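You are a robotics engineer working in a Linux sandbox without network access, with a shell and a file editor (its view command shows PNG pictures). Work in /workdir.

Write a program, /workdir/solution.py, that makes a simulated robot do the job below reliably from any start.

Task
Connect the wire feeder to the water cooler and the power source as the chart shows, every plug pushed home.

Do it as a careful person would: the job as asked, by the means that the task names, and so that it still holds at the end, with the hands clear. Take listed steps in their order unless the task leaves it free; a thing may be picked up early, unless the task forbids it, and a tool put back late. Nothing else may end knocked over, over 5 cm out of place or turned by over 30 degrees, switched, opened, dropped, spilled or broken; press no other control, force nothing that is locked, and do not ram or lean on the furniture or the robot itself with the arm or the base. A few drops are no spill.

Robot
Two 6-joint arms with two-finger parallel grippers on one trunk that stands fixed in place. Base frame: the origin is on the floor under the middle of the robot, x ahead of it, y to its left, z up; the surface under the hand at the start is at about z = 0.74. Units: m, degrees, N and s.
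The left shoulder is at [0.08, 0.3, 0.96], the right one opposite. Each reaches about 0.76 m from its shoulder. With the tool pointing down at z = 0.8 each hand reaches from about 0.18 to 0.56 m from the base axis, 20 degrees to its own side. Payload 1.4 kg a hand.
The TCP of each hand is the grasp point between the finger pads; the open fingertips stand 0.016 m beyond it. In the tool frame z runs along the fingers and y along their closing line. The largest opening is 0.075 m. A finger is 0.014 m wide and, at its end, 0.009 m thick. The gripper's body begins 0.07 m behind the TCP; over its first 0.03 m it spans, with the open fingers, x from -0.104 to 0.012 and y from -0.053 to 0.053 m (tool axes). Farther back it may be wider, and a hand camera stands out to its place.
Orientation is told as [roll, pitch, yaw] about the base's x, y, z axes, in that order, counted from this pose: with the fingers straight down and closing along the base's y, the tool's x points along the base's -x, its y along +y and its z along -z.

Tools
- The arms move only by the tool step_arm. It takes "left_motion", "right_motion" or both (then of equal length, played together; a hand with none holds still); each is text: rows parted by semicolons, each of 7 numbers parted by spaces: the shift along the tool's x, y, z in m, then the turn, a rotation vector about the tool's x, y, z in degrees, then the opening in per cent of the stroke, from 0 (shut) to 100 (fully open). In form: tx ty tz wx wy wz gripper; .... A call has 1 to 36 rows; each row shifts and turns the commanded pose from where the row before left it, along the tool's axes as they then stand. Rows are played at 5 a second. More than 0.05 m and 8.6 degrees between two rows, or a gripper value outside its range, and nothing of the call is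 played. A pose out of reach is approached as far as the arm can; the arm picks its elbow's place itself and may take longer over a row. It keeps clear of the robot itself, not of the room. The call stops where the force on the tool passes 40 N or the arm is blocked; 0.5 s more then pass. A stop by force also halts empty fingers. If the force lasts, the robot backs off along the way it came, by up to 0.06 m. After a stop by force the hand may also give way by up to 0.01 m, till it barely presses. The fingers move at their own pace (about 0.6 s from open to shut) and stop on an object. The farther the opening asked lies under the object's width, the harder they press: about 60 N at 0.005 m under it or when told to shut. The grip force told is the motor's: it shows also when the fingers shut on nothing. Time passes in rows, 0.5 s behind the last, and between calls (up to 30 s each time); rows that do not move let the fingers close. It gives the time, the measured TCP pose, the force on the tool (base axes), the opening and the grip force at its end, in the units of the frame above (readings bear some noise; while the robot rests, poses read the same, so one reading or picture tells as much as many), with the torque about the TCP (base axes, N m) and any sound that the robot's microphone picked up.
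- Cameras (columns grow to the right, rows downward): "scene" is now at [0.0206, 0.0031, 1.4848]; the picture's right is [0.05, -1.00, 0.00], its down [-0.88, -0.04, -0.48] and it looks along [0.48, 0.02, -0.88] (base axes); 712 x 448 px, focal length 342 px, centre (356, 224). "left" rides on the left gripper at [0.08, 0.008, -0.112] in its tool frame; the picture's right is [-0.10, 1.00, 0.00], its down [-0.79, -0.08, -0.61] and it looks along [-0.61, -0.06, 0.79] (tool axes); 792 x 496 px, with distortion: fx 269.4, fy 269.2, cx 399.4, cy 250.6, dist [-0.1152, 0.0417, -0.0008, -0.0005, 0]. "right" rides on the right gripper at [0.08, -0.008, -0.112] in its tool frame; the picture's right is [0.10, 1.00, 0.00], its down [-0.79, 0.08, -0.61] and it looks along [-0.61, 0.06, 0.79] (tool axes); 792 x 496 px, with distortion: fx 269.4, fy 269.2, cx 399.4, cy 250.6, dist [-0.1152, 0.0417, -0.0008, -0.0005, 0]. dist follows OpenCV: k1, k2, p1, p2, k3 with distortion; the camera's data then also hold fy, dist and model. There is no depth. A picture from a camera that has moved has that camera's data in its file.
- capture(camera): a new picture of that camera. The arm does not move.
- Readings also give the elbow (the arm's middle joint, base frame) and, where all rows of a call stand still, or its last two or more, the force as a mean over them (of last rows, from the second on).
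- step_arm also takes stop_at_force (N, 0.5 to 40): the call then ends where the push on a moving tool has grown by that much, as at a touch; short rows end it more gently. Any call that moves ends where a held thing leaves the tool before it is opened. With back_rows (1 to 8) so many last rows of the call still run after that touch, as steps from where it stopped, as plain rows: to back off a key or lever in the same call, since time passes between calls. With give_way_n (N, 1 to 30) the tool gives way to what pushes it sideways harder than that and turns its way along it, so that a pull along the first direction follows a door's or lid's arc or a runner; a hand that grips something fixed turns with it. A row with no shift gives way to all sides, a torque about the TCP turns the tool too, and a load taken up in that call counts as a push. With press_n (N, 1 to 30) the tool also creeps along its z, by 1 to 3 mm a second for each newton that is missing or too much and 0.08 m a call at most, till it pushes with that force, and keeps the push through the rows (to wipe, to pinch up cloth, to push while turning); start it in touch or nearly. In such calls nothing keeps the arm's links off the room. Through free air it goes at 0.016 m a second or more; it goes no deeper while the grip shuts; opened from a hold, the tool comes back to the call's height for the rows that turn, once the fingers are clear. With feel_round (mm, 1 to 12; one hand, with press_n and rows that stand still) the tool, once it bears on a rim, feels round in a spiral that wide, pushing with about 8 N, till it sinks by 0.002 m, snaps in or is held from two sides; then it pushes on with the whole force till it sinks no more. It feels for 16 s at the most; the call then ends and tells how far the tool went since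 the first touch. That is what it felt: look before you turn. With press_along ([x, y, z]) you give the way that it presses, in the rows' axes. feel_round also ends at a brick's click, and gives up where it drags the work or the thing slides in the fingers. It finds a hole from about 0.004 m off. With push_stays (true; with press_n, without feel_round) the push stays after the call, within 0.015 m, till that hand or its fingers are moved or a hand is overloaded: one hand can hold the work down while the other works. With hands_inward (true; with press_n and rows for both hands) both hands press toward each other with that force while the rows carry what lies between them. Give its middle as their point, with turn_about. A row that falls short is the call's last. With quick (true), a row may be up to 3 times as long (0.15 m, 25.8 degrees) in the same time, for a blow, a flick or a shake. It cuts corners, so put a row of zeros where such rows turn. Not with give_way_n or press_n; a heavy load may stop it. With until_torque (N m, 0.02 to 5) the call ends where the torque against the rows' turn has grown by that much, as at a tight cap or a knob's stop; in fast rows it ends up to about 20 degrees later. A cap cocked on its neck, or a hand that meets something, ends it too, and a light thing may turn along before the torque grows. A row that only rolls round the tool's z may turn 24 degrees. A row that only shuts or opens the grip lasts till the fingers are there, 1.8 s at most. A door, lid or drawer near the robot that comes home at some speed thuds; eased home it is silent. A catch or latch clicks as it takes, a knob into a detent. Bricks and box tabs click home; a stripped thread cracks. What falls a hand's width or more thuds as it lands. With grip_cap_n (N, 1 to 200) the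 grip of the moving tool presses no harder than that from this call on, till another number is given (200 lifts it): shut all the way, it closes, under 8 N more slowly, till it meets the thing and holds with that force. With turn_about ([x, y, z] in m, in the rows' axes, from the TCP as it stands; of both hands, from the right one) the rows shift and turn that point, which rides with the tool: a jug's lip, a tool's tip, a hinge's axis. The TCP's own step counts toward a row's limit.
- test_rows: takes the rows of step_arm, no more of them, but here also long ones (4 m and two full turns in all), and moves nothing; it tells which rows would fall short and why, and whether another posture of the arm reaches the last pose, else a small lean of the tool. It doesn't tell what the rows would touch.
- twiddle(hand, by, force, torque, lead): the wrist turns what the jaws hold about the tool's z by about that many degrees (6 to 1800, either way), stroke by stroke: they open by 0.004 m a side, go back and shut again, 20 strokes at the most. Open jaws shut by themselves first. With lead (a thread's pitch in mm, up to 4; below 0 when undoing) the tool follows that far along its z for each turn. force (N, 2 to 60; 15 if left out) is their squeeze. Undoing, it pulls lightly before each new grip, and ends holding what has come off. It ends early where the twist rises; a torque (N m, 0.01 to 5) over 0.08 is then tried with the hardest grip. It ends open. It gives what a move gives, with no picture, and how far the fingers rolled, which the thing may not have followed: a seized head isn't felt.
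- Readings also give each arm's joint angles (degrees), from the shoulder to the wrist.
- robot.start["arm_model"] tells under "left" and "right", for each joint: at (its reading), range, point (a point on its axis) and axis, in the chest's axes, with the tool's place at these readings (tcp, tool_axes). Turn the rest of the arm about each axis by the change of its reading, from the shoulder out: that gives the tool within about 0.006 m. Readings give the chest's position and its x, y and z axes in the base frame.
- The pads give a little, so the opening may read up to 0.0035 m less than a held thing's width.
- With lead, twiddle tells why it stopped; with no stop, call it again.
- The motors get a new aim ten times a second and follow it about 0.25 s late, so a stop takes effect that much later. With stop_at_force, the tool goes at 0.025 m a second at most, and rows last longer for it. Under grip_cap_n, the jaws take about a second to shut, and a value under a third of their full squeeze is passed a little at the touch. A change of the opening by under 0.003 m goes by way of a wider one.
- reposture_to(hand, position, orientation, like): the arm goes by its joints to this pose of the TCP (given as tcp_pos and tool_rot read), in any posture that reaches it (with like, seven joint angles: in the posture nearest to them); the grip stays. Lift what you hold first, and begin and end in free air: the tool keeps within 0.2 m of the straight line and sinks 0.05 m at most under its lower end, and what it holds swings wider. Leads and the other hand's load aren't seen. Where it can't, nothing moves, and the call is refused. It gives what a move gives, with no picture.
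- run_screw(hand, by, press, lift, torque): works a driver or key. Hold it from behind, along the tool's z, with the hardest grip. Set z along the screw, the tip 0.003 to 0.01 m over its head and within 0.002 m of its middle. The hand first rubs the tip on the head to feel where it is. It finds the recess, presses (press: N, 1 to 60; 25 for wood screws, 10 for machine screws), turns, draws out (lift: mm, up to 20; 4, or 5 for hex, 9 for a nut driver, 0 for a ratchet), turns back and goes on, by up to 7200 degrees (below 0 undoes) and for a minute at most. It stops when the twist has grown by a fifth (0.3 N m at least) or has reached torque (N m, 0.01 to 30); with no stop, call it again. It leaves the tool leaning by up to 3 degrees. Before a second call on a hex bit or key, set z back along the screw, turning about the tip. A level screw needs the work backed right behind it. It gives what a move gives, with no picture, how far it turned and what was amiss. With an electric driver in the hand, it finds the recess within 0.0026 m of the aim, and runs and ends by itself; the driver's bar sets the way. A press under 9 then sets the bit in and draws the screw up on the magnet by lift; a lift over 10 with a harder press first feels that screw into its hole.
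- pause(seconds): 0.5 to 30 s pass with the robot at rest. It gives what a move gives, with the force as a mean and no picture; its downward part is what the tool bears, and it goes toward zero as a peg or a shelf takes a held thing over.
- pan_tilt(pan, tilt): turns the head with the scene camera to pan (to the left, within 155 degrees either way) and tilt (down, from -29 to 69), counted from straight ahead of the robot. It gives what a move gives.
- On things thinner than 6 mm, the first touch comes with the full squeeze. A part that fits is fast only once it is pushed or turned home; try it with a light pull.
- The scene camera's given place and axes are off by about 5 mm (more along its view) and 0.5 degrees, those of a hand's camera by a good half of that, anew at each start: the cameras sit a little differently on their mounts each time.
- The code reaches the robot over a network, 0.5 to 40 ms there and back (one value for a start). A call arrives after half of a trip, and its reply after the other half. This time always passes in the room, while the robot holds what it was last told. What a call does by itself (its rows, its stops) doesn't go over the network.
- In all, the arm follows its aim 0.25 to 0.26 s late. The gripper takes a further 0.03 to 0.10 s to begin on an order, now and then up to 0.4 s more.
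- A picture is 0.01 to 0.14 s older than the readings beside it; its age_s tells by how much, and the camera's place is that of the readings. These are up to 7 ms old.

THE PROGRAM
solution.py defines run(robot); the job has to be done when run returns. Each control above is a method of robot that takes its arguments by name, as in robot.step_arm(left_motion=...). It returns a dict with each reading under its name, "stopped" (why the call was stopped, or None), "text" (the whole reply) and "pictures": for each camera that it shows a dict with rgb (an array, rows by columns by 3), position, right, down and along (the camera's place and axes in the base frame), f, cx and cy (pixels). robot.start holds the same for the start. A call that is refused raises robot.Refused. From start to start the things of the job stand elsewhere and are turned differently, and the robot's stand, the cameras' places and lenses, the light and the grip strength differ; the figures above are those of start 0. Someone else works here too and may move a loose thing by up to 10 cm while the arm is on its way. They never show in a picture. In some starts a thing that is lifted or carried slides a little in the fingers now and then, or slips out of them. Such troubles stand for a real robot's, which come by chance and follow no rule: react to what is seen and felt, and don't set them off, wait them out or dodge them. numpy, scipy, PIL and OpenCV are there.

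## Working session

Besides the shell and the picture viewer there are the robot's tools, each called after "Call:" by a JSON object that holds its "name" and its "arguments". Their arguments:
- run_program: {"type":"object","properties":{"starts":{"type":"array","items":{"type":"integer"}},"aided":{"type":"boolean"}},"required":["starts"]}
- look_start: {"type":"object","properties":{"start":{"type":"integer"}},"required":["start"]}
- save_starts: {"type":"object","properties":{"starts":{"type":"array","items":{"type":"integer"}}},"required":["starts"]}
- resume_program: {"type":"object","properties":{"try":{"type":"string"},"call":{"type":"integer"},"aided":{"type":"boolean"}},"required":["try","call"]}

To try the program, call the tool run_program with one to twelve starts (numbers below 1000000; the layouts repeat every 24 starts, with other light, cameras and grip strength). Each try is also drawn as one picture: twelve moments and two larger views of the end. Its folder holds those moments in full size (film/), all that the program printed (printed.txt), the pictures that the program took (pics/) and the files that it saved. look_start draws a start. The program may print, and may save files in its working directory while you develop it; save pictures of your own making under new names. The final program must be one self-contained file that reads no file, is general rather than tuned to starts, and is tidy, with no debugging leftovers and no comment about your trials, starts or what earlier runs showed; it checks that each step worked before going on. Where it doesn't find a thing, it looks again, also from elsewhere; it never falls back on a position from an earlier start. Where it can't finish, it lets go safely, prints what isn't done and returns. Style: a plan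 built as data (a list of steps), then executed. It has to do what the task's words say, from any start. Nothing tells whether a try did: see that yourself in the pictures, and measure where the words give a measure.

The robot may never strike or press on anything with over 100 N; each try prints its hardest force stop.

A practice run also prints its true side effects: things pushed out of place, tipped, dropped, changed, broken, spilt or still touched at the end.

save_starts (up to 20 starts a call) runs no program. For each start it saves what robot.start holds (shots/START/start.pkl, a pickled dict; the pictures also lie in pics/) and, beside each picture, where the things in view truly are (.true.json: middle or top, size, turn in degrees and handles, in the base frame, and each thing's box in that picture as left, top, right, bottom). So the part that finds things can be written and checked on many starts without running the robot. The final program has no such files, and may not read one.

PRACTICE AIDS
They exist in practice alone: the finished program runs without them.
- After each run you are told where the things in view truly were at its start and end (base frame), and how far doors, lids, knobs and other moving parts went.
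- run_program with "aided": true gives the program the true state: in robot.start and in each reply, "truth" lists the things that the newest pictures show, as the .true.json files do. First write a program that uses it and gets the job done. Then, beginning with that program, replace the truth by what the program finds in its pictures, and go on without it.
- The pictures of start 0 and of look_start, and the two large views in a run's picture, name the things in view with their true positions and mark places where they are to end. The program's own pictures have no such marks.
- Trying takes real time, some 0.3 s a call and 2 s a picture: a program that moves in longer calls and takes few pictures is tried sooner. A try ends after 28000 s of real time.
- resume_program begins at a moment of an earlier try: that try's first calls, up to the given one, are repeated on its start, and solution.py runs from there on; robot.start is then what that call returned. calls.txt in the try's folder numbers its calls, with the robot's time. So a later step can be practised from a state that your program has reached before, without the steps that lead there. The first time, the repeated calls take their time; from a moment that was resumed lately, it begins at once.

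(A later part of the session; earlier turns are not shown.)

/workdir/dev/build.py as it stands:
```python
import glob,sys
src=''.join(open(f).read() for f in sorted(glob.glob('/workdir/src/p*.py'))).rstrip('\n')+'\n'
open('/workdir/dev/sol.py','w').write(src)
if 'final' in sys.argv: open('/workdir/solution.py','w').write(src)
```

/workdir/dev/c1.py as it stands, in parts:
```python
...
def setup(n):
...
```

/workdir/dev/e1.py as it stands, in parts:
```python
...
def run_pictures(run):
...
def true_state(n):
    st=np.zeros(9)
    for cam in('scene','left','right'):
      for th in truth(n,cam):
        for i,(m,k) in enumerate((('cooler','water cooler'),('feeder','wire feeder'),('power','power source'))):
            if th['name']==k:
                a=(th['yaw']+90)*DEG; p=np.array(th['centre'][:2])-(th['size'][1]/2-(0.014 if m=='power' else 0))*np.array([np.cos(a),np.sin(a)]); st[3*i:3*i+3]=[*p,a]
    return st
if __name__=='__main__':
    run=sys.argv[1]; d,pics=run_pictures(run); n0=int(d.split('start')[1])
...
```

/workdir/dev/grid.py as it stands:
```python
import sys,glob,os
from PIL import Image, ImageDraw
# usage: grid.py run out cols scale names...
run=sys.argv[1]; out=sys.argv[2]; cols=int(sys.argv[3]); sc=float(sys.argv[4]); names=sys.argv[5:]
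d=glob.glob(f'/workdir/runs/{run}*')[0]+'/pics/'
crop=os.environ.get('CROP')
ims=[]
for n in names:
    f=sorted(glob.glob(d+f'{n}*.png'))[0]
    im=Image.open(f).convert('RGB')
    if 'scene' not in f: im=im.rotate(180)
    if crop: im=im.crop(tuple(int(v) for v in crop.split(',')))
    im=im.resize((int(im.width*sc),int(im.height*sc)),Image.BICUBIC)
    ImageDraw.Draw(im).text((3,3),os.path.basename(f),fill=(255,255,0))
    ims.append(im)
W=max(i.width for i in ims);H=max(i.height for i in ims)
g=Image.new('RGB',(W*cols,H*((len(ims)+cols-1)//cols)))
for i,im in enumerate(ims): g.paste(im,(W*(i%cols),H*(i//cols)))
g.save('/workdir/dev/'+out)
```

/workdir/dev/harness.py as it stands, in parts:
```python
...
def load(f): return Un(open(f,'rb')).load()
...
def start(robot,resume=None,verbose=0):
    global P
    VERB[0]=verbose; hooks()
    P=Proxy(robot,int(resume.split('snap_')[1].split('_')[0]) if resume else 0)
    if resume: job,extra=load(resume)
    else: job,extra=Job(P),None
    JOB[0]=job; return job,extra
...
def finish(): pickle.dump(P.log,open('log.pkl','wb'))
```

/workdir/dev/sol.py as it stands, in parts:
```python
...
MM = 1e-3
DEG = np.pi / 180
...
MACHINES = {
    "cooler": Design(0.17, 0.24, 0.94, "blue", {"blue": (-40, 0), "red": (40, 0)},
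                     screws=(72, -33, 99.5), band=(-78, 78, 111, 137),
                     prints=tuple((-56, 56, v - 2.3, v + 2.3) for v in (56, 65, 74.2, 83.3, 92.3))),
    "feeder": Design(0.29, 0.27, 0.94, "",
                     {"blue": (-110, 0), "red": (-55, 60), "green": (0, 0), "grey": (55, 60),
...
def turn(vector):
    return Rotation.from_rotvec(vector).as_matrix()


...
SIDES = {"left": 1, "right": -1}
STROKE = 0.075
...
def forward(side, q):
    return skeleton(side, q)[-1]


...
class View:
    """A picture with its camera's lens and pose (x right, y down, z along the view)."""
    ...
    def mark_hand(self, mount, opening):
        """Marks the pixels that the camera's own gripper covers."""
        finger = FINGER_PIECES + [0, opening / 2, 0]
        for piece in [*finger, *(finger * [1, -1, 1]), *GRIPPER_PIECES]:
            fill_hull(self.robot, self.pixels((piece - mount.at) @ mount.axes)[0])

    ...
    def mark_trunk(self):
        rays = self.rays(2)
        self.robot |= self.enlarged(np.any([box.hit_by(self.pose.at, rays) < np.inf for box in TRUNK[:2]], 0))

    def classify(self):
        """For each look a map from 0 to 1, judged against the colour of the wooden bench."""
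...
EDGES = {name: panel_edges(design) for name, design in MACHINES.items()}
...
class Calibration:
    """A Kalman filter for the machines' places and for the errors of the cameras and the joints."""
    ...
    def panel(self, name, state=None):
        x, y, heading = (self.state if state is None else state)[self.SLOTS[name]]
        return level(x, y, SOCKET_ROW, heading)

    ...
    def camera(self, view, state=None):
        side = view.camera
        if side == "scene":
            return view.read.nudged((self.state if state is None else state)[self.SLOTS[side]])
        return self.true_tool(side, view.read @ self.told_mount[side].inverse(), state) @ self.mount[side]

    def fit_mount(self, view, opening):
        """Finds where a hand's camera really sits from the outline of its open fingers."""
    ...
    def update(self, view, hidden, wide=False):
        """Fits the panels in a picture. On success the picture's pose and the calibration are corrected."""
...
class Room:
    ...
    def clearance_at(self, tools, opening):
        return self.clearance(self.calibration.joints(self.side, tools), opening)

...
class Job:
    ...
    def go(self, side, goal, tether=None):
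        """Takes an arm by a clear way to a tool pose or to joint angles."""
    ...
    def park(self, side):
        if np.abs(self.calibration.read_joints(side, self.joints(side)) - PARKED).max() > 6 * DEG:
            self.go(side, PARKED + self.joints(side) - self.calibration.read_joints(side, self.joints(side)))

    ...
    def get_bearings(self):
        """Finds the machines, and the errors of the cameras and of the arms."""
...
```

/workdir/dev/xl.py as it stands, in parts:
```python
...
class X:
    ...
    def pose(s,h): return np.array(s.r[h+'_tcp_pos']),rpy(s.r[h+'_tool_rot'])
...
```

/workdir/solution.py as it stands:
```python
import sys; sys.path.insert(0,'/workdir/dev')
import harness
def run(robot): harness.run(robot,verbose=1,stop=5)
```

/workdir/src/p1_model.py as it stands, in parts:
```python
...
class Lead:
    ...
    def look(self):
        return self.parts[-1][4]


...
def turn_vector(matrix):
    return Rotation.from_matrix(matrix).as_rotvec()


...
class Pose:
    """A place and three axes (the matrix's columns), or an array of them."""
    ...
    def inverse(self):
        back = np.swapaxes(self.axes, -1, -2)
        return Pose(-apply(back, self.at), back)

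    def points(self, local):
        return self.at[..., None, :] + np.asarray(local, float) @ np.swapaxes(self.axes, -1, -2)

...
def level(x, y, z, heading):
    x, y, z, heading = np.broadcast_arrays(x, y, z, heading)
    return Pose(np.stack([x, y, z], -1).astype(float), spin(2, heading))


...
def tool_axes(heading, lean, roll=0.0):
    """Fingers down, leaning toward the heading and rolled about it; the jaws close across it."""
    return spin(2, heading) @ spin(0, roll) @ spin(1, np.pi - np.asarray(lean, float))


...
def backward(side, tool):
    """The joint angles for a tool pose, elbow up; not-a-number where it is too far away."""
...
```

```bash
cd /workdir; python3 dev/build.py; cat > dev/e2.py <<'E'
import sys; sys.path.insert(0,'/workdir/dev')
from c1 import *; from e1 import true_state
np.set_printoptions(precision=1,suppress=True,linewidth=200)
Calibration.ARM_SPREAD=[2.5*DEG,3*DEG,4*DEG,6*DEG,3*DEG,3*DEG,0.003,0.003,0.003]
R=[]
for n in range(24):
    s,T,V,C,ok,ok2=setup(n); st=true_state(n); k=[i for i in (0,3,6) if st[i]][0]
    e0=(C.state[k:k+3]-st[k:k+3])*[1e3,1e3,1/DEG]
    H=np.zeros((3,33)); H[:,k:k+3]=np.eye(3); S=H@C.covariance@H.T+np.diag([0.0005,0.0005,0.4*DEG])**2; K=C.covariance@H.T@np.linalg.inv(S)
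    C.state=C.state+K@(st[k:k+3]-C.state[k:k+3]); C.covariance=C.covariance-K@H@C.covariance
    out=[]
    for h in SIDES:
        v=V[h]; m=C.fit_mount(v,0.075); v.mark_hand(C.mount[h],0.075); v.pose=C.camera(v); v.classify(); ok=C.update(v,v.robot,True)
        tool=v.pose@C.mount[h].inverse(); r=np.r_[(tool.at-T[h].at)*1e3,turn_vector(tool.axes@T[h].axes.T)/DEG]; out+=[int(ok),r]
        if ok: R.append((n,h,r,(backward(h,tool)-backward(h,T[h]))/DEG))
    print(n,e0,*out,C.state[9:15]*np.r_[[1e3]*3,[1/DEG]*3])
pickle.dump(R,open('/workdir/dev/e2.pkl','wb'))
for h in SIDES:
    for i in (2,3):
        a=np.array([r[i] for r in R if r[1]==h]); print(h,a.mean(0),a.std(0))
a=np.array([r[3] for r in R]); np.set_printoptions(precision=2); print(np.corrcoef(a.T))
E
timeout 550 python3 dev/e2.py
```

```text
0 [ 2.9  5.  -0.5] 1 [ 0.3 -0.6  0.9 -2.2 -0.4  0.9] 1 [ 3.1  3.3 -2.6  3.  -2.9 -6.7] [ 2.3  0.3  3.7 -0.   0.2 -0.2]
1 [ 1.5 -7.3 -0.8] 1 [ 2.9  1.2 -3.3  1.4 -3.7 -2.2] 1 [ 4.7  0.4 -3.3 -0.4 -7.3  2.5] [-1.2 -0.6 13.2  0.  -0.8 -0.2]
2 [-0.3 -3.4  0.1] 1 [ 2.4  3.  -5.6  1.7  1.1  1.7] 1 [ 1.5  4.  -3.   0.2 -2.3  6.5] [-0.7  1.1  9.4  0.  -0.5  0.4]
3 [-0.7  5.6  0. ] 1 [ 1.5  1.4 -2.3  0.7 -0.9  3.2] 1 [ 0.8  1.6 -2.4  0.9  0.1  4.2] [ 1.6 -1.4 -8.   0.1  0.2  0.1]
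4 [ 5.7 10.5 -0.2] 1 [ 0.1  0.6 -0.5 -0.3 -0.5  1.2] 1 [ 0.5  2.  -3.  -0.8  2.4 -4.5] [ 4.5  1.5 -9.8  0.   0.5  0.2]
5 [-4.3 -2.1  0.1] 1 [ 1.8  2.8 -2.  -0.4 -0.1  2.2] 1 [ 0.3  1.  -1.4  0.3 -2.2  2.9] [-1.  -2.  -2.4  0.1 -0.2  0.2]
6 [-8.  -2.5 -0. ] 1 [ 3.3  1.9 -1.9 -0.1 -4.4 -1. ] 1 [-1.9  3.3 -0.9  2.8  2.7 -0.8] [-1.4 -3.2  7.4  0.1 -0.   0.3]
7 [-3.8 -0.8 -0.9] 1 [-0.8  0.4 -2.1 -1.4 -0.8  2.3] 1 [ 2.8  1.1 -1.3 -1.6 -2.4 -2.3] [ 0.8 -2.2 -3.2  0.2  0.  -0.3]
8 [ 10.3 -17.   -1.7] 1 [ 0.8 -2.3  0.1 -0.4 -0.5  0.3] 1 [ 4.5 -1.5 -1.9 -1.4 -0.6  3.4] [-2.6  2.1 -4.9 -0.3 -1.  -0.4]
9 [ 0.5 -7.2 -0.8] 1 [ 0.9  1.9 -1.8  1.8 -0.9 -2.8] 1 [ 1.5  0.7 -4.1  0.8  0.4  2.5] [-1.5 -1.5 -9.5  0.2 -0.5 -0.2]
10 [ 3.8 -2.3 -0.1] 1 [ 2.3  2.4 -0.4  1.2 -5.1  1.7] 1 [ 2.6  0.9 -2.6  1.2 -2.9 -3. ] [-0.6  1.6  5.8 -0.2  0.1 -0.2]
11 [-3.7 -2.2 -0.3] 1 [-0.7 -0.8 -1.3 -0.5  3.4  0.9] 1 [ 4.2  4.8 -7.   2.6 -0.9  2.6] [-0.3 -2.  -3.9 -0.  -0.4  0.2]
12 [1.9 6.4 0.2] 1 [ 13.7 -31.3  -1.4  -7.6   3.3   2.3] 1 [ 7.7  2.  -8.2  1.5 -1.6 -2.2] [ 1.4  2.   3.7 -0.5  0.2  0. ]
13 [-0.3 -3.7 -1. ] 1 [ 0.5  0.2  0.4  0.7 -0.8  5. ] 1 [ 2.5  0.9 -2.3  0.1 -1.5 -6.9] [-0.2 -1.3 -5.8  0.2 -0.2 -0.2]
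14 [-2.1  5.3  0.1] 1 [-0.8  0.7 -1.3  0.1 -2.1 -0.5] 1 [-1.9  1.  -2.3  1.3  0.7  1.2] [ 1.  -0.8  3.4  0.1  0.3  0.1]
15 [-3.7  1.9 -0.2] 1 [-2.6 -0.6 -1.2 -1.7  0.9 -1. ] 1 [ 2.4 -2.2  0.  -1.3 -2.3  5.6] [ 1.3 -1.1  0.2  0.4 -0.2  0.2]
16 [ 2.6  3.9 -0. ] 1 [ 0.1 -1.2 -0.8  2.1 -0.5 -2.1] 1 [ 4.8 -2.7 -1.8 -1.7 -1.3 -3.3] [ 2.   0.6  7.9 -0.4 -0.2  0.3]
17 [ 3.   5.2 -0. ] 1 [ 1.8  0.8 -3.7  1.1 -1.5 -2.9] 1 [ 0.6 -0.3 -1.3 -1.7  1.8  0.3] [ 2.2  0.6  8.2 -0.2 -0.   0.3]
18 [4.7 5.3 0.3] 1 [ 1.1  0.3 -3.   1.8 -0.1 -0.5] 1 [ 4.1 -0.5 -4.2 -0.5 -0.3  1.5] [ 1.3  0.5 -3.1 -0.3  0.1  0.1]
19 [-5.8  1.7 -0.2] 1 [ 1.8  0.6 -3.1  0.5  2.3 -1.3] 1 [ 1.   0.4 -0.4 -0.8 -1.1  0.3] [ 1.4 -1.3 -3.2  0.4  0.  -0.1]
20 [-8.6 -4.4 -0.3] 1 [ 0.8 -1.  -2.5  1.2  0.1 -4. ] 1 [ 3.4  0.1 -3.  -0.6  2.  -2.3] [-1.5 -3.1 -2.7  0.5 -0.2  0.1]
21 [0.3 6.3 0.1] 1 [-0.6  0.1  0.4  3.1 -0.6 -1.5] 1 [-0.1 -2.5 -1.7 -2.5  0.8  1.1] [ 2.2 -0.1 -5.8 -0.   0.2  0.3]
22 [-0.2 -2.1 -1.2] 1 [ 0.7 -0.8  1.9 -4.2  0.4  2.5] 1 [ 1.2 -1.  -2.1 -1.4  3.1 -0.3] [ 0.4 -1.3  2.5 -0.4 -0.3  0.3]
23 [-2.7 -1.1  0. ] 1 [-1.7 -1.5 -1.4 -0.9 -1.3  0.5] 1 [ 6.8  5.2 -1.3 -0.3 -3.2  1.3] [-0.9  0.1  1.   0.3 -0.   0. ]
left [ 1.2 -0.9 -1.5 -0.1 -0.5  0.2] [3.  6.5 1.6 2.2 2.  2.2]
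left [ 0.2 -0.2  0.6 -0.7  0.1  0.4] [1.3 1.8 1.9 2.6 1.6 2.1]
right [ 2.4  0.9 -2.6 -0.  -0.8  0.2] [2.4 2.1 1.8 1.5 2.3 3.5]
right [-0.2 -0.   0.6 -1.3 -0.  -0. ] [0.8 1.9 2.  2.4 1.5 2.9]
[[ 1.    0.18 -0.09  0.23  0.51 -0.1 ]
 [ 0.18  1.   -0.98  0.93 -0.14  0.02]
 [-0.09 -0.98  1.   -0.95  0.22  0.01]
 [ 0.23  0.93 -0.95  1.   -0.26  0.11]
 [ 0.51 -0.14  0.22 -0.26  1.   -0.05]
 [-0.1   0.02  0.01  0.11 -0.05  1.  ]]
```

```bash
cd /workdir; python3 - <<'E'
import pickle,numpy as np
np.set_printoptions(precision=1,suppress=True,linewidth=200)
for r in pickle.load(open('dev/e2.pkl','rb')):
    if r[0]==1: print(r)
E
python3 dev/grid.py 013 g.png 2 0.9 006_left 010_right 041_right 080_right; python3 -c "
from PIL import Image
a=[Image.open(f'/workdir/shots/12/pics/000_{k}.png') for k in ('scene','left')]
g=Image.new('RGB',(1504,496)); g.paste(a[0],(0,0)); g.paste(a[1].rotate(180),(712,0)); g.save('/workdir/dev/g2.png')"
```

```text
(1, 'left', array([ 2.9,  1.2, -3.3,  1.4, -3.7, -2.2]), array([ 0.9, -2.6,  3.1, -4.3,  1.4, -1.4]))
(1, 'right', array([ 4.7,  0.4, -3.3, -0.4, -7.3,  2.5]), array([-0.6, -5.5,  6. , -7.8, -0.3,  1.9]))
```

View /workdir/dev/g.png

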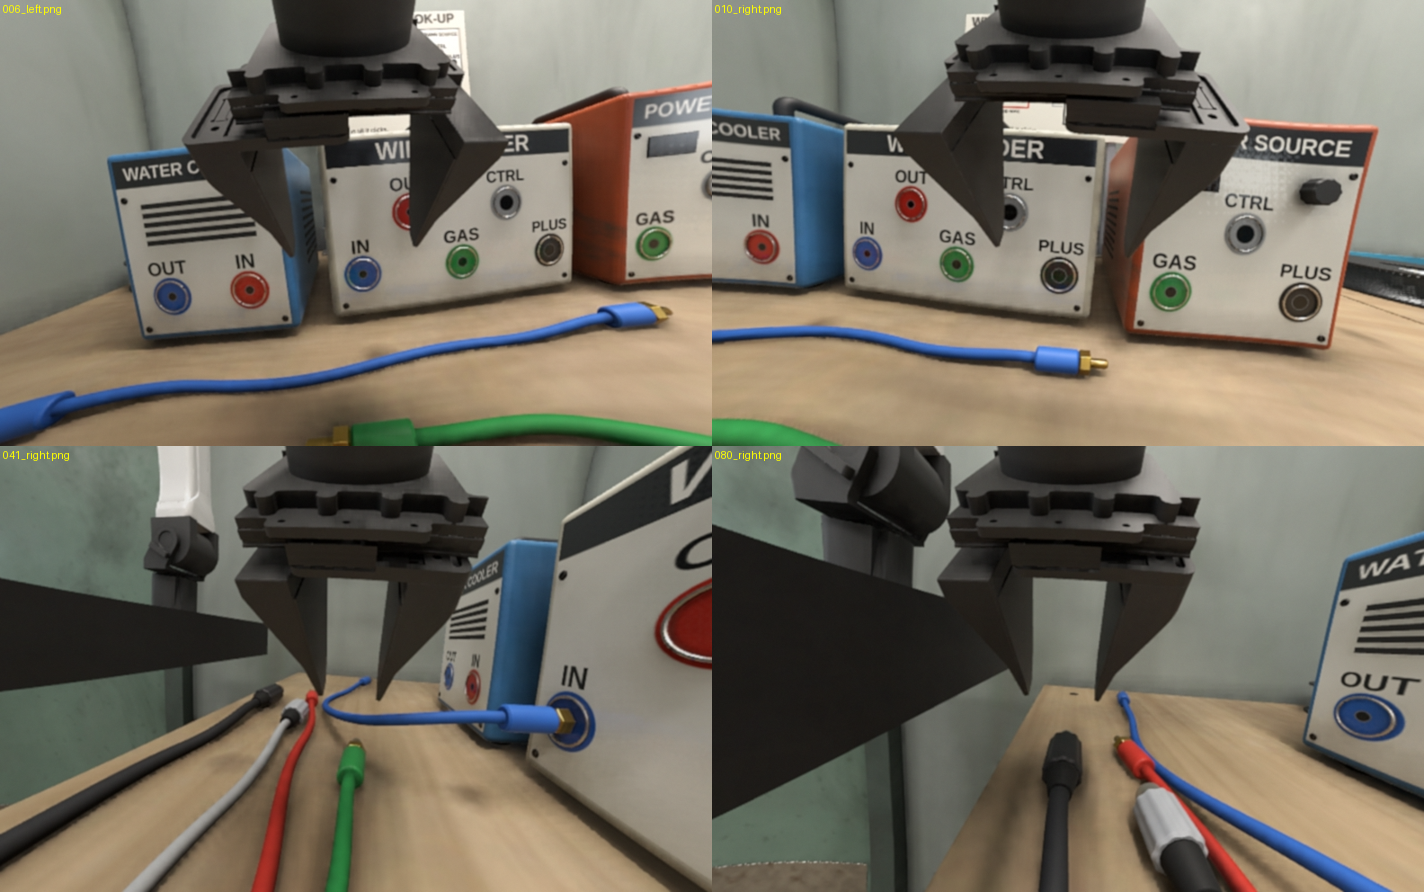

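View /workdir/dev/g2.png

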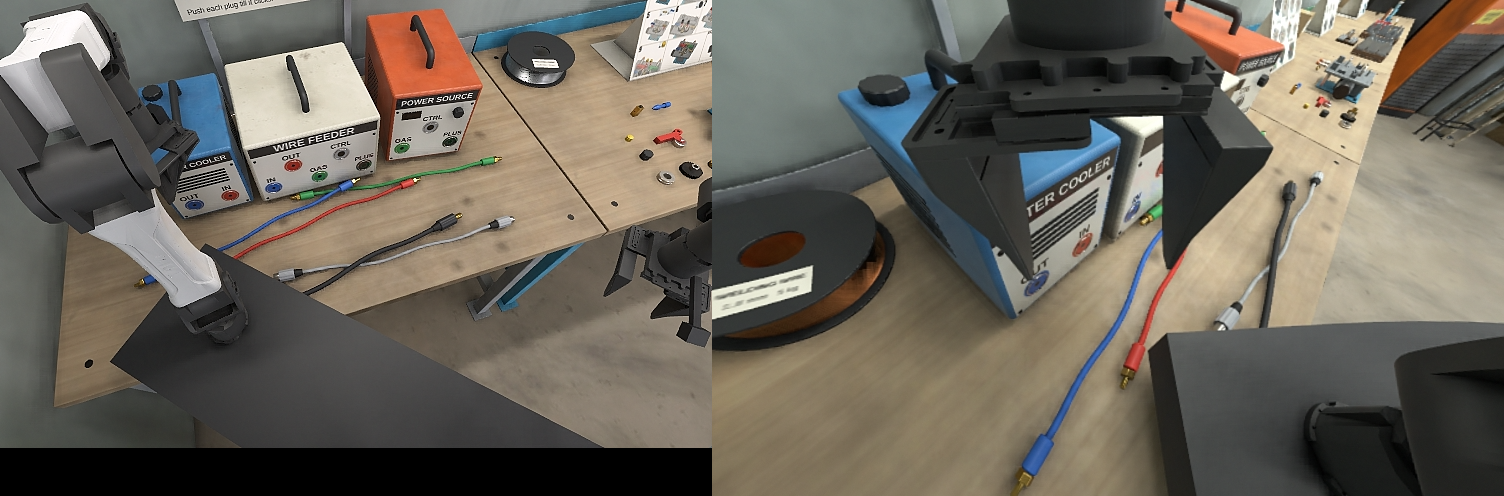

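```bash
cd /workdir; cat > solution.py <<'E'
import sys; sys.path.insert(0,'/workdir/dev')
import harness,time
from harness import *
def run(robot):
    t0=time.time(); print('t0',t0)
    Calibration.ARM_SPREAD=[1.5*DEG,2*DEG,2.5*DEG,4*DEG,2.5*DEG,2.5*DEG,0.003,0.003,0.003]
    Calibration.PICTURE_SPREAD=[0.003]*3+[0.7*DEG]*3
    job,_=harness.start(robot); rng=np.random.default_rng(1)
    try:
        job.get_bearings()
        for side in SIDES:
            room=job.room(side); n=0; tries=0
            home=Pose(np.array([0.307,0.3*SIDES[side],0.90]),tool_axes(0,0))
            while n<13 and tries<4000:
                tries+=1
                p=job.calibration.panel('feeder')@level(-rng.uniform(0.08,0.26),SIDES[side]*rng.uniform(-0.2,0.42),rng.uniform(0.02,0.1),rng.uniform(-70,70)*DEG)
                tool=Pose(p.at,tool_axes(p.heading,rng.choice([20,47,47])*DEG,rng.uniform(-15,15)*DEG))
                if room.clearance_at(tool,STROKE)<0.028: continue
                cam=tool@job.calibration.mount[side]; cnt=0
                for m in MACHINES:
                    l=(job.calibration.panel(m).points(EDGES[m][:,0])-cam.at)@cam.axes; cnt+=((np.abs(l[:,0])<1.3*l[:,2])&(np.abs(l[:,1])<0.8*l[:,2])).sum()
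                if cnt<200: continue
                try: job.go(side,tool); job.look(side,wide=True); n+=1
                except Setback as e: print(e)
            job.park(side)
    finally: harness.finish()
    print('real',time.time()-t0)
E
```

```text
(no output)
```

Call:
{"name": "run_program", "arguments": {"starts": [1,2,3,4]}}

```text
start 1: the program ran to its end; ended at 115 s after 63 calls; force stops 0; side effects: none; picture: runs/014_start1/film.png
truly, at the start (base frame, m): blue hose middle [0.431, 0.104, 0.746]; blue plug middle [0.42, 0.352, 0.749], turned -179.0 degrees; blue plug middle [0.441, -0.144, 0.749], turned 178.0 degrees; red hose middle [0.346, 0.027, 0.746]; red plug middle [0.358, 0.274, 0.749], turned 175.0 degrees; red plug middle [0.334, -0.221, 0.749], turned 176.0 degrees; green hose middle [0.359, -0.133, 0.746]; green plug middle [0.366, 0.115, 0.749], turned 8.0 degrees; green plug middle [0.351, -0.382, 0.749], turned 178.0 degrees; grey lead middle [0.301, -0.054, 0.746]; grey plug middle [0.305, 0.197, 0.752], turned 180.0 degrees; grey plug middle [0.301, -0.305, 0.752], turned 0.0 degrees; black lead middle [0.235, 0.0, 0.748]; black plug middle [0.241, 0.26, 0.753], turned -2.0 degrees; black plug middle [0.229, -0.261, 0.753], turned 179.0 degrees; water cooler middle [0.61, 0.25, 0.861], turned -90.0 degrees
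truly, at the end (base frame, m): blue hose middle [0.431, 0.104, 0.746]; blue plug middle [0.42, 0.352, 0.749], turned -179.0 degrees; blue plug middle [0.441, -0.144, 0.749], turned 178.0 degrees; red hose middle [0.346, 0.027, 0.746]; red plug middle [0.358, 0.274, 0.749], turned 175.0 degrees; red plug middle [0.334, -0.221, 0.749], turned 176.0 degrees; green hose middle [0.359, -0.133, 0.746]; green plug middle [0.366, 0.115, 0.749], turned 8.0 degrees; green plug middle [0.351, -0.382, 0.749], turned 178.0 degrees; grey lead middle [0.301, -0.054, 0.746]; grey plug middle [0.305, 0.197, 0.752], turned 180.0 degrees; grey plug middle [0.301, -0.305, 0.752], turned 0.0 degrees; black lead middle [0.235, 0.0, 0.748]; black plug middle [0.241, 0.26, 0.753], turned -2.0 degrees; black plug middle [0.229, -0.261, 0.753], turned 179.0 degrees; water cooler middle [0.61, 0.25, 0.861], turned -90.0 degrees
t0 1797844770.1047235
real 198.83600401878357

start 2: the program ran to its end; ended at 117 s after 63 calls; force stops 0; side effects: none; picture: runs/014_start2/film.png
truly, at the start (base frame, m): blue hose middle [0.465, 0.042, 0.746]; blue plug middle [0.466, 0.29, 0.749], turned 2.0 degrees; blue plug middle [0.449, -0.205, 0.749], turned 176.0 degrees; red hose middle [0.342, 0.0, 0.746]; red plug middle [0.368, 0.247, 0.749], turned 169.0 degrees; red plug middle [0.316, -0.247, 0.749], turned 172.0 degrees; green hose middle [0.359, -0.273, 0.746]; green plug middle [0.361, -0.025, 0.749], turned 174.0 degrees; green plug middle [0.357, -0.522, 0.749], turned 178.0 degrees; grey lead middle [0.296, -0.244, 0.746]; grey plug middle [0.3, 0.007, 0.752], turned 180.0 degrees; grey plug middle [0.295, -0.495, 0.752], turned 0.0 degrees; black lead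 middle [0.258, -0.119, 0.748]; black plug middle [0.278, 0.142, 0.753], turned -5.0 degrees; black plug middle [0.238, -0.379, 0.753], turned 176.0 degrees; water cooler middle [0.602, 0.133, 0.861], turned -89.0 degrees
truly, at the end (base frame, m): blue hose middle [0.465, 0.042, 0.746]; blue plug middle [0.466, 0.29, 0.749], turned 2.0 degrees; blue plug middle [0.449, -0.205, 0.749], turned 176.0 degrees; red hose middle [0.342, 0.0, 0.746]; red plug middle [0.368, 0.247, 0.749], turned 169.0 degrees; red plug middle [0.316, -0.247, 0.749], turned 172.0 degrees; green hose middle [0.359, -0.273, 0.746]; green plug middle [0.361, -0.025, 0.749], turned 174.0 degrees; green plug middle [0.357, -0.522, 0.749], turned 178.0 degrees; grey lead middle [0.296, -0.244, 0.746]; grey plug middle [0.3, 0.007, 0.752], turned 180.0 degrees; grey plug middle [0.295, -0.495, 0.752], turned 0.0 degrees; black lead middle [0.258, -0.119, 0.748]; black plug middle [0.278, 0.142, 0.753], turned -5.0 degrees; black plug middle [0.238, -0.379, 0.753], turned 176.0 degrees; water cooler middle [0.602, 0.133, 0.861], turned -89.0 degrees
t0 1797844770.339357
[25 46s] look left False drift [ 0. -0.  0.] [0. 0. 0.] [0.4 0.6 0.2 0.7 2.  1.8]
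[33 56s] look left False drift [0. 0. 0.] [0. 0. 0.] [0.4 0.5 0.3 0.6 2.1 1.8]
[40 69s] look right False drift [-0. -0.  0.] [0. 0. 0.] [-0.6 -0.4  1.2 -3.1  0.4  6.5]
[50 90s] look right False drift [-0.  0.  0.] [0. 0. 0.] [-0.4 -0.5  1.4 -3.   0.4  6.7]
[52 92s] look right False drift [-0.  0.  0.] [0. 0. 0.] [-0.4 -0.5  1.4 -3.   0.4  6.7]
[58 102s] look right False drift [-0.  0.  0.] [0. 0. 0.] [-0.4 -0.5  1.5 -3.   0.4  6.7]
[60 108s] look right False drift [ 0. -0.  0.] [0. 0. 0.] [-0.4 -0.5  1.5 -3.   0.4  6.7]
real 201.30949902534485

start 3: the program ran to its end; ended at 120 s after 63 calls; force stops 0; side effects: none; picture: runs/014_start3/film.png
truly, at the start (base frame, m): blue hose middle [0.388, 0.061, 0.748]; blue plug middle [0.316, 0.299, 0.75], turned -160.0 degrees; blue plug middle [0.45, -0.179, 0.749], turned 11.0 degrees; red hose middle [0.325, -0.009, 0.748]; red plug middle [0.422, 0.218, 0.749], turned 154.0 degrees; red plug middle [0.258, -0.248, 0.749], turned -13.0 degrees; green hose middle [0.342, 0.223, 0.752]; green plug middle [0.294, 0.467, 0.749], turned -167.0 degrees; green plug middle [0.398, -0.019, 0.749], turned 15.0 degrees; grey lead middle [0.323, -0.006, 0.746]; grey plug middle [0.297, 0.244, 0.752], turned -173.0 degrees; grey plug middle [0.343, -0.256, 0.752], turned 4.0 degrees; black lead middle [0.235, -0.14, 0.748]; black plug middle [0.232, 0.121, 0.753], turned -179.0 degrees; black plug middle [0.238, -0.401, 0.753], turned 1.0 degrees; water cooler middle [0.61, 0.25, 0.861], turned -90.0 degrees
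truly, at the end (base frame, m): blue hose middle [0.388, 0.061, 0.748]; blue plug middle [0.316, 0.299, 0.75], turned -160.0 degrees; blue plug middle [0.45, -0.179, 0.749], turned 11.0 degrees; red hose middle [0.325, -0.009, 0.748]; red plug middle [0.422, 0.218, 0.749], turned 154.0 degrees; red plug middle [0.258, -0.248, 0.749], turned -13.0 degrees; green hose middle [0.342, 0.223, 0.752]; green plug middle [0.294, 0.467, 0.749], turned -167.0 degrees; green plug middle [0.398, -0.019, 0.749], turned 15.0 degrees; grey lead middle [0.323, -0.006, 0.746]; grey plug middle [0.297, 0.244, 0.752], turned -173.0 degrees; grey plug middle [0.343, -0.256, 0.752], turned 4.0 degrees; black lead middle [0.235, -0.14, 0.748]; black plug middle [0.232, 0.121, 0.753], turned -179.0 degrees; black plug middle [0.238, -0.401, 0.753], turned 1.0 degrees; water cooler middle [0.61, 0.25, 0.861], turned -90.0 degrees
t0 1797844771.2950997
the right arm has no clear way
real 196.18797421455383

start 4: the program ran to its end; ended at 106 s after 63 calls; force stops 0; side effects: none; picture: runs/014_start4/film.png
truly, at the start (base frame, m): blue hose middle [0.468, 0.068, 0.75]; blue plug middle [0.424, 0.312, 0.749], turned 7.0 degrees; blue plug middle [0.517, -0.175, 0.749], turned -163.0 degrees; red hose middle [0.386, -0.005, 0.746]; red plug middle [0.367, 0.242, 0.749], turned 0.0 degrees; red plug middle [0.439, -0.246, 0.749], turned -161.0 degrees; green hose middle [0.474, -0.195, 0.746]; green plug middle [0.503, 0.052, 0.749], turned 173.0 degrees; green plug middle [0.458, -0.443, 0.749], turned -2.0 degrees; grey lead middle [0.361, -0.237, 0.746]; grey plug middle [0.343, 0.013, 0.752], turned -176.0 degrees; grey plug middle [0.384, -0.488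, 0.752], turned 5.0 degrees; black lead middle [0.288, -0.149, 0.748]; black plug middle [0.301, 0.112, 0.753], turned -3.0 degrees; black plug middle [0.275, -0.41, 0.753], turned 177.0 degrees; water cooler middle [0.66, 0.2, 0.861], turned -90.0 degrees
truly, at the end (base frame, m): blue hose middle [0.468, 0.068, 0.75]; blue plug middle [0.424, 0.312, 0.749], turned 7.0 degrees; blue plug middle [0.517, -0.175, 0.749], turned -163.0 degrees; red hose middle [0.386, -0.005, 0.746]; red plug middle [0.367, 0.242, 0.749], turned 0.0 degrees; red plug middle [0.439, -0.246, 0.749], turned -161.0 degrees; green hose middle [0.474, -0.195, 0.746]; green plug middle [0.503, 0.052, 0.749], turned 173.0 degrees; green plug middle [0.458, -0.443, 0.749], turned -2.0 degrees; grey lead middle [0.361, -0.237, 0.746]; grey plug middle [0.343, 0.013, 0.752], turned -176.0 degrees; grey plug middle [0.384, -0.488, 0.752], turned 5.0 degrees; black lead middle [0.288, -0.149, 0.748]; black plug middle [0.301, 0.112, 0.753], turned -3.0 degrees; black plug middle [0.275, -0.41, 0.753], turned 177.0 degrees; water cooler middle [0.66, 0.2, 0.861], turned -90.0 degrees
t0 1797844770.167055
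real 186.66850185394287
```

```bash
cd /workdir; cat > dev/e3.py <<'E'
"""free camera poses of a run's hand pictures in the true frame"""
import sys,glob; sys.path.insert(0,'/workdir/dev')
from e1 import *; import harness
np.set_printoptions(precision=1,suppress=True,linewidth=200)
run=sys.argv[1]; d,pics=run_pictures(run); n0=int(d.split('start')[1])
job=harness.load(sorted(glob.glob(d+'/snap_*.pkl'))[-1])[0]; C=job.calibration
st=true_state(n0%24); k=[i for i in (0,3,6) if st[i]][0]; print('frame err',(C.state[k:k+3]-st[k:k+3])*[1e3,1e3,1/DEG])
s=pickle.load(open(f'/workdir/shots/{n0}/start.pkl','rb'))
pics=[(0,h,s['pictures'][h],s,None,None) for h in SIDES]+[p for p in pics if p[1]!='scene']
Calibration.PICTURE_SPREAD=[0.006]*3+[1.2*DEG]*3
C.covariance=np.diag(np.square([0.01,0.01,1*DEG]*3+[1e-4]*6+([1.5*DEG]*6+[0.004]*3)*2))
off=st[k:k+2]-C.state[k:k+2]
for i in (0,3,6): C.state[i:i+2]+=off
C.state[k:k+3]=st[k:k+3]; C.covariance[k:k+3,k:k+3]=np.diag([0.0003,0.0003,0.3*DEG])**2
V=[]
for n,cam,p,r,tr,f in pics:
    v=View(cam,p); v.pose=C.camera(v); v.mark_trunk(); v.mark_hand(C.mount[cam],r[cam+'_opening']); v.classify(); V.append(v)
for it in range(2):
    res=[]
    for v,(n,cam,p,r,tr,f) in zip(V,pics):
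        c0=C.covariance.copy(); ok=C.update(v,v.robot,False) or C.update(v,v.robot,True); C.covariance[:9,:9]-=np.eye(9)*0.00029**2*ok
        read=Pose(np.array(r[cam+'_tcp_pos']),rpy(r[cam+'_tool_rot'])); tool=v.pose@C.mount[cam].inverse(); q=backward(cam,read); dq=backward(cam,tool)-q
        if it:
            print(n,cam[0],int(ok),'rot',turn_vector(tool.axes@read.axes.T)/DEG,'q',np.round(q/DEG).astype(int),'dq',dq/DEG,'dp',np.round((tool.at-read.at)*1e3))
            if ok: res.append((n,cam,q,read,tool))
pickle.dump(res,open(f'/workdir/dev/e3_{run}.pkl','wb'))
E
(python3 dev/e3.py 014_start1 > dev/a.txt; python3 dev/e3.py 014_start3 >dev/c.txt) & (python3 dev/e3.py 014_start2 > dev/b.txt; python3 dev/e3.py 014_start4 > dev/d.txt); wait; cat dev/a.txt dev/b.txt
```

```text
frame err [12.9  1.8  0.1]
0 l 1 rot [ 1.5 -4.1 -1.8] q [  0   8 118  55  90   0] dq [ 1.2 -3.4  4.1 -4.8  1.6 -0.6] dp [ 1. -0. -4.]
0 r 1 rot [-0.5 -7.4  2.7] q [  0   9 118  54  90   0] dq [-0.4 -5.5  5.9 -7.8 -0.4  2.3] dp [ 5. -1. -3.]
5 l 1 rot [ 0.9 -3.4 -0.3] q [ 36  14 128   1 115  29] dq [ 2.5 -1.3  1.3 -2.1  3.6  0.1] dp [-3. -7.  8.]
8 r 1 rot [ 1.1 -5.9  2. ] q [-31  15 130   0  69 -24] dq [-2.6 -4.3  4.7 -6.4 -2.1  1. ] dp [-4. 10. 17.]
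11 l 1 rot [-0.3 -4.1 -1.2] q [ 51  12 119  30  90 -13] dq [ 2.6 -0.4  1.  -3.3  3.3  0.3] dp [  1. -10.   1.]
13 l 1 rot [ 0.1 -4.3 -1.1] q [44 24 99 38 85 22] dq [ 2.1 -1.2  1.9 -3.7  3.2 -0.1] dp [ 0. -8.  0.]
15 l 1 rot [-0.2 -2.8 -1.2] q [ 62  57  58  70 135 104] dq [ 1.7  1.1 -1.3 -0.6  2.4  1. ] dp [ -3. -12.   0.]
17 l 1 rot [ 2.8 -1.8 -0.6] q [-22  -1 126  37  86  15] dq [ 0.1 -3.   3.8 -3.5  1.6 -1.1] dp [-5.  3. -3.]
19 l 1 rot [ 3.3 -2.4 -1. ] q [-30  17 120  34  42 -77] dq [ 0.1 -2.8  3.  -2.7  1.5 -1.7] dp [-3.  2.  2.]
21 l 1 rot [ 1.5 -4.4  0.1] q [ 14 -18 149  18  54 -36] dq [ 3.3 -3.9  2.1 -2.8  4.1  1.5] dp [ 0. -5.  5.]
23 l 1 rot [ 1.4 -3.3  0.2] q [ 23   4 134   2 110  33] dq [ 2.3 -2.2  1.8 -1.9  3.7  0.2] dp [-3. -4.  9.]
25 l 1 rot [-0.3 -3.7 -1.4] q [ 45  20 110  60 110  83] dq [ 2.9 -0.4  0.8 -2.4  2.2  1.9] dp [  0. -12.  -1.]
27 l 1 rot [ 2.1 -3.3 -0.9] q [  4  -5 146  21  96  50] dq [ 2.2 -3.5  2.4 -1.9  2.7  0.5] dp [-0. -2.  4.]
29 l 1 rot [ 0.5 -3.1 -1.2] q [ 34  27 100  66 134 105] dq [ 2.5 -0.5  0.8 -0.9  1.9  2.4] dp [ -1. -11.   2.]
31 l 1 rot [-0.3 -4.  -0.9] q [ 51  10 121  31  88 -14] dq [ 2.4 -0.4  0.8 -3.1  3.3  0.4] dp [  2. -10.   1.]
33 l 1 rot [ 0.4 -4.1  0.2] q [ 39  17 123  -5  75   9] dq [ 2.1 -1.   1.3 -3.1  3.7 -0.5] dp [ 0. -7.  5.]
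35 l 1 rot [ 0.5 -3.1 -0.4] q [ 48  27 117  14 129  62] dq [ 2.1 -0.3  0.2 -1.   3.1  0.8] dp [-2. -8.  6.]
38 r 1 rot [ 0.4 -8.1  2.5] q [ -9   7 128  42 111  37] dq [-1.4 -5.7  5.6 -7.6 -0.9  1.2] dp [6. 4. 0.]
40 r 1 rot [ 0.2 -8.5  1.5] q [-13  12 139   0 125  47] dq [-1.6 -5.2  5.8 -8.2 -1.6  1.1] dp [ 1.  5. 14.]
42 r 1 rot [ 2.2 -5.4  2. ] q [-44  13 126  11  58 -42] dq [-3.4 -3.6  4.  -5.8 -2.7  0.1] dp [-7. 14. 13.]
44 r 1 rot [ 2.7 -4.   2.1] q [-52  41  89  42  46 -74] dq [-2.9 -2.4  4.1 -5.7 -1.7 -0.6] dp [-9. 17.  5.]
46 r 1 rot [ 1.7 -5.3  1.9] q [-37  19 113  30  49 -58] dq [-2.8 -3.7  4.6 -6.  -2.1 -0.3] dp [-5. 13.  9.]
48 r 1 rot [-1.6 -6.5  1.5] q [ -4  10 144 -15  84 -22] dq [-1.  -5.3  5.  -6.2 -1.1  1.9] dp [-1.  1. 20.]
50 r 1 rot [-3.4 -6.7  2.5] q [ 23  17 111  46 107  46] dq [ 0.9 -4.6  5.5 -7.3  0.1  3.6] dp [ 4. -9.  3.]
52 r 1 rot [ 2.4 -6.1  2.7] q [-36  24  96  55  73 -79] dq [-3.  -4.5  6.4 -8.2 -1.9 -0.1] dp [-5. 15.  3.]
54 r 1 rot [ 0.7 -6.3  2. ] q [-25   4 144   0  63 -33] dq [-2.5 -5.   5.  -6.4 -2.1  0.9] dp [-2.  7. 14.]
56 r 1 rot [ 1.7 -5.1  1.9] q [-36  23 104  37  48 -58] dq [-2.7 -3.7  4.8 -6.  -1.9 -0.2] dp [-5. 13.  9.]
58 r 1 rot [-3.9 -7.5  1.8] q [ 21   8 131  19 130  53] dq [ 0.8 -5.   5.  -6.   0.3  3.6] dp [ 1. -6. 10.]
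60 r 1 rot [ 2.7 -4.4  2.1] q [-52  39  85  37  50 -61] dq [-2.9 -2.8  4.8 -6.7 -2.2 -0.1] dp [-11.  17.   8.]
62 r 1 rot [-4.7 -6.3  1.8] q [ 25  15 137  -8 114  13] dq [ 0.8 -4.8  5.1 -6.7  0.5  3.3] dp [-1. -6. 16.]
frame err [-2.7 -1.8  0.3]
0 l 1 rot [ 0.  -0.2  0.7] q [ 0 27 93 60 90  0] dq [ 0.4  2.7  0.3 -3.2  0.   1.1] dp [  8.  -3. -18.]
0 r 1 rot [ 0.7 -2.6  6.9] q [  0   8 118  54  90  -1] dq [-0.9 -1.1  2.3 -3.7  0.8  5.9] dp [ 4.  2. -6.]
5 l 1 rot [ 1.1 -0.5  1.9] q [ 51  21 116   7 123  38] dq [ 0.1  0.7 -0.4  0.9  2.   1.2] dp [ 2.  4. -2.]
8 r 1 rot [-4.1 -2.   5.1] q [-15  -4 149  -9  77 -17] dq [-0.9 -0.7  1.  -2.5 -0.2  6.3] dp [2. 1. 4.]
11 l 1 rot [ 2.5 -1.   2.5] q [ 65  24 103  32  95  -6] dq [ 0.   1.7 -1.3  1.6  2.7  1.7] dp [ 5.  5. -6.]
13 l 1 rot [ 2.4 -0.4  2.1] q [57 34 82 39 89 28] dq [ 0.1  1.  -0.7  1.4  2.4  1.3] dp [ 3.  5. -7.]
15 l 1 rot [0.7 0.9 1.9] q [ -1 -11 135  35  92  29] dq [-0.2  0.6 -0.2  0.5  1.3  1.3] dp [-1.  4. -2.]
17 l 1 rot [0.5 3.3 1.5] q [-13   1 140  12  47 -60] dq [ 0.9  1.2 -1.6  2.   2.2  2.2] dp [-1. -0. -4.]
19 l 1 rot [2.  1.2 2. ] q [ 41 -16 150   0  70 -18] dq [ 0.   0.9 -0.2  1.3  2.   1. ] dp [ 0.  6. -7.]
21 l 1 rot [ 1.  -0.4  2. ] q [ 43   9 125   8 122  45] dq [ 0.   0.7 -0.3  0.7  2.   1.2] dp [ 2.  5. -2.]
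23 l 1 rot [ 2.1 -2.4  1.3] q [ 60  31  93  66 107  93] dq [ 0.1  1.  -0.8  1.   2.8  2. ] dp [ 7.  4. -2.]
25 l 1 rot [ 1.8 -0.2  1.9] q [ 30  -4 145  23 104  70] dq [-0.2  0.7 -0.5  0.9  2.1  1.3] dp [ 3.  6. -1.]
27 l 1 rot [ 1.3 -0.1  1.6] q [ 15   9 117  39 104  65] dq [ 0.2  0.1 -0.1  0.6  1.7  1.4] dp [-0.  4. -0.]
29 l 1 rot [ 1.6 -1.7  1.1] q [ 46  26 101  46 135  91] dq [ 0.2  0.8 -0.7  1.   2.4  1.6] dp [3. 3. 2.]
31 l 1 rot [ 2.  -1.2  1.5] q [ 37 -10 134  51 110  56] dq [0.2 0.4 0.  0.3 2.4 1.6] dp [ 2.  5. -1.]
33 l 1 rot [ 1.4 -0.1  1.7] q [ 17   9 133  17 101  60] dq [0.  0.4 0.  0.2 1.9 1.2] dp [ 1.  5. -2.]
35 l 1 rot [1.9 1.3 2.5] q [ 54  26 110  -6  84  15] dq [-0.2  1.1 -1.2  2.2  1.8  1.5] dp [ 4.  4. -8.]
38 r 1 rot [-3.7 -3.   5. ] q [-27   2 156 -22  80 -11] dq [-1.3 -0.5  0.5 -2.1 -0.6  6.1] dp [3. 2. 5.]
40 r 0 rot [-0.8 -4.5  6.4] q [ 13  -3 138  46 111  54] dq [-1.1 -1.3  1.8 -2.9  0.3  5.7] dp [ 7.  1. -4.]
42 r 1 rot [-2.2 -6.7  4.6] q [  8   1 147  13 133  65] dq [-1.7 -2.2  2.6 -4.3 -0.2  4.3] dp [5. 6. 3.]
44 r 1 rot [-1.1 -1.3  6.6] q [-53  39  85  41  74 -19] dq [-0.9  0.4 -0.  -2.1 -0.1  6.2] dp [ 2.  7. -1.]
46 r 1 rot [-3.2  0.9  5.7] q [-48  20 121  25  45 -76] dq [-0.4 -0.5  1.3 -3.4  0.1  7.8] dp [-1.  1. -0.]
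48 r 1 rot [-4.7 -5.6  4.2] q [ 59  -1 136  64 136  89] dq [ 0.6 -1.6  2.4 -2.2  0.8  7.6] dp [ 2. -2. -5.]
50 r 0 rot [-3.1  0.8  5. ] q [-26  -3 139  14  53 -52] dq [-1.1 -0.2  0.9 -2.  -0.   5.8] dp [-1.  3. -1.]
52 r 0 rot [-5.3 -1.3  5.2] q [ 19   1 154 -21  98 -13] dq [-1.1 -1.4  1.9 -2.6 -0.3  6.1] dp [-1.  1.  3.]
54 r 1 rot [-2.4 -2.7  6.2] q [ 43  18 109  48 108  61] dq [-1.1 -1.9  3.2 -3.2  0.5  5.3] dp [ 5.  4. -3.]
56 r 1 rot [-1.2 -0.9  6.4] q [-27   4 121  42  74 -76] dq [-1.  -0.7  1.1 -2.3 -0.1  5.9] dp [-2.  3. -1.]
58 r 0 rot [-2.8  1.2  5. ] q [-26   3 128  22  50 -53] dq [-0.9 -0.3  0.9 -2.   0.1  5.8] dp [-2.  3. -1.]
60 r 0 rot [-5.  -4.8  4.9] q [ 43  11 125  37 136  76] dq [-0.6 -1.6  2.6 -3.4  0.3  6.2] dp [ 5.  0. -1.]
62 r 1 rot [-3.5 -0.   5.3] q [-49  19 118  19  49 -63] dq [-0.5 -0.1  0.4 -2.3  0.   7.1] dp [0. 2. 2.]
```

```bash
cd /workdir; cat > dev/e4.py <<'E'
import sys,glob,pickle; sys.path.insert(0,'/workdir/dev')
from sol import *
from scipy.optimize import least_squares
np.set_printoptions(precision=1,suppress=True,linewidth=200)
D=[]
for f in sorted(glob.glob('dev/e3_014*.pkl')):
    R=pickle.load(open(f,'rb'))
    for h in SIDES:
        r=[x for x in R if x[1]==h and not (x[0]==0 and abs(x[2][1]-8*DEG)>0.1)]
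        D.append((f[7:-4],h,np.array([x[2] for x in r]),Pose(np.array([x[4].at for x in r]),np.array([x[4].axes for x in r]))))
def model(h,q,p):
    g=lambda k,n:p.get(k,np.zeros(n))
    qq=q+g('off',6)*DEG+g('gain',6)*DEG*(q-np.array([0,20,115,25,90,0])*DEG)
    t=forward(h,qq)@Pose(g('tt',3)*MM,turn(g('tr',3)*DEG))
    S=np.array([0.06,0.3*SIDES[h],0.96]); Rb=turn(np.r_[g('br',2),0]*DEG)
    return Pose(S+(t.at-S)@Rb.T+g('bt',3)*MM,Rb@t.axes)
N=dict(off=6,gain=6,tt=3,tr=3,br=2,bt=3)
def fit(h,q,T,keys):
    def un(x):
        p={};i=0
        for k in keys: p[k]=x[i:i+N[k]]; i+=N[k]
        return p
    def res(x):
        m=model(h,q,un(x)); return np.c_[(m.at-T.at)*1e3,turn_vector(m.axes@np.swapaxes(T.axes,1,2))/DEG*4]
    r=least_squares(lambda x:np.r_[res(x).ravel(),0.05*x],np.zeros(sum(N[k] for k in keys)),loss='soft_l1',f_scale=2); e=res(r.x)
    return un(r.x),np.sqrt((e[:,:3]**2).mean()),np.sqrt((e[:,3:]**2).mean())/4
if __name__=='__main__':
  for keys in (['off'],['off','bt'],['off','br'],['off','br','bt'],['off','tr'],['off','tr','tt'],['tr'],['off','gain'],['off','br','bt','tr','tt']):
    F=[fit(h,q,T,keys) for _,h,q,T in D]; print(keys,np.array([f[1] for f in F]),np.array([f[2]*10 for f in F]))
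    if keys in(['off','br','bt'],):
        for d,f in zip(D,F): print('    ',d[0],d[1],f[0])
E
python3 dev/e4.py
```

```text
['off'] [3.5 4.9 1.4 2.5 1.4 2.5 1.8 3.1] [5.8 5.  3.8 4.  3.4 3.7 3.6 2.8]
['off', 'bt'] [1.4 1.1 1.2 1.7 1.4 1.2 1.6 1. ] [3.5 3.1 3.5 3.4 3.4 3.9 3.1 2.3]
['off', 'br'] [3.5 4.7 1.1 2.3 1.3 1.8 1.1 2.9] [4.8 4.5 3.1 3.3 1.9 2.9 3.  2.4]
['off', 'br', 'bt'] [1.2 0.7 0.9 1.6 1.2 0.8 1.  0.7] [2.5 1.9 2.5 2.7 1.9 2.6 2.3 1.7]
     014_start1 left {'off': array([ 0.1,  1. ,  0.6, -3.7,  1.8, -1.5]), 'br': array([-0., -1.]), 'bt': array([-12.2,  -6.5,   2.7])}
     014_start1 right {'off': array([-0.6,  0.4,  1.1, -7.3, -0.4,  2.1]), 'br': array([-0.2, -1.1]), 'bt': array([-20.9,  -0.5,   2.5])}
     014_start2 left {'off': array([0.4, 0.8, 0.1, 1.1, 1.7, 2. ]), 'br': array([ 0.1, -1. ]), 'bt': array([ 4., -0., -1.])}
     014_start2 right {'off': array([ 0.1,  0.2,  1.5, -3.2,  0.4,  7. ]), 'br': array([ 0.1, -0.7]), 'bt': array([-1.7,  5.5,  2. ])}
     014_start3 left {'off': array([ 0.1,  0.9,  0.2, -0.5,  0.9,  3.6]), 'br': array([ 0.1, -1.1]), 'bt': array([-1.7,  0.3, -0.3])}
     014_start3 right {'off': array([-0.2,  0.3,  0.7,  0.6,  0.6,  4.2]), 'br': array([-0.2, -1.1]), 'bt': array([ 5.1,  1.2, -3. ])}
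     014_start4 left {'off': array([ 0.2,  0.6,  0.7, -0.6, -0.5,  1.1]), 'br': array([ 0.3, -1.2]), 'bt': array([0.4, 3.4, 0.2])}
     014_start4 right {'off': array([-0. ,  0.2,  0.9,  2.8, -0.4, -4.9]), 'br': array([-0.3, -0.7]), 'bt': array([12.8, -1.2, -3. ])}
['off', 'tr'] [3.4 4.9 1.4 2.  1.4 2.3 1.7 3.1] [4.5 3.7 3.1 2.9 3.3 3.1 2.7 2.4]
['off', 'tr', 'tt'] [3.2 3.1 1.4 1.7 1.4 1.8 1.6 2.4] [4.2 2.8 3.1 3.  3.3 3.1 2.7 2.1]
['tr'] [5.4 9.4 4.  3.4 1.9 3.7 2.4 7.2] [16.  29.9 11.8  9.6  5.9  5.3  3.3 14.8]
['off', 'gain'] [3.  1.3 1.1 2.1 1.3 1.2 1.4 1.4] [5.1 5.  3.3 3.4 2.9 3.4 3.4 3.7]
['off', 'br', 'bt', 'tr', 'tt'] [1.2 0.6 0.7 1.3 1.1 0.7 0.8 0.6] [2.4 1.9 1.8 2.5 1.7 2.6 1.8 1.5]
```

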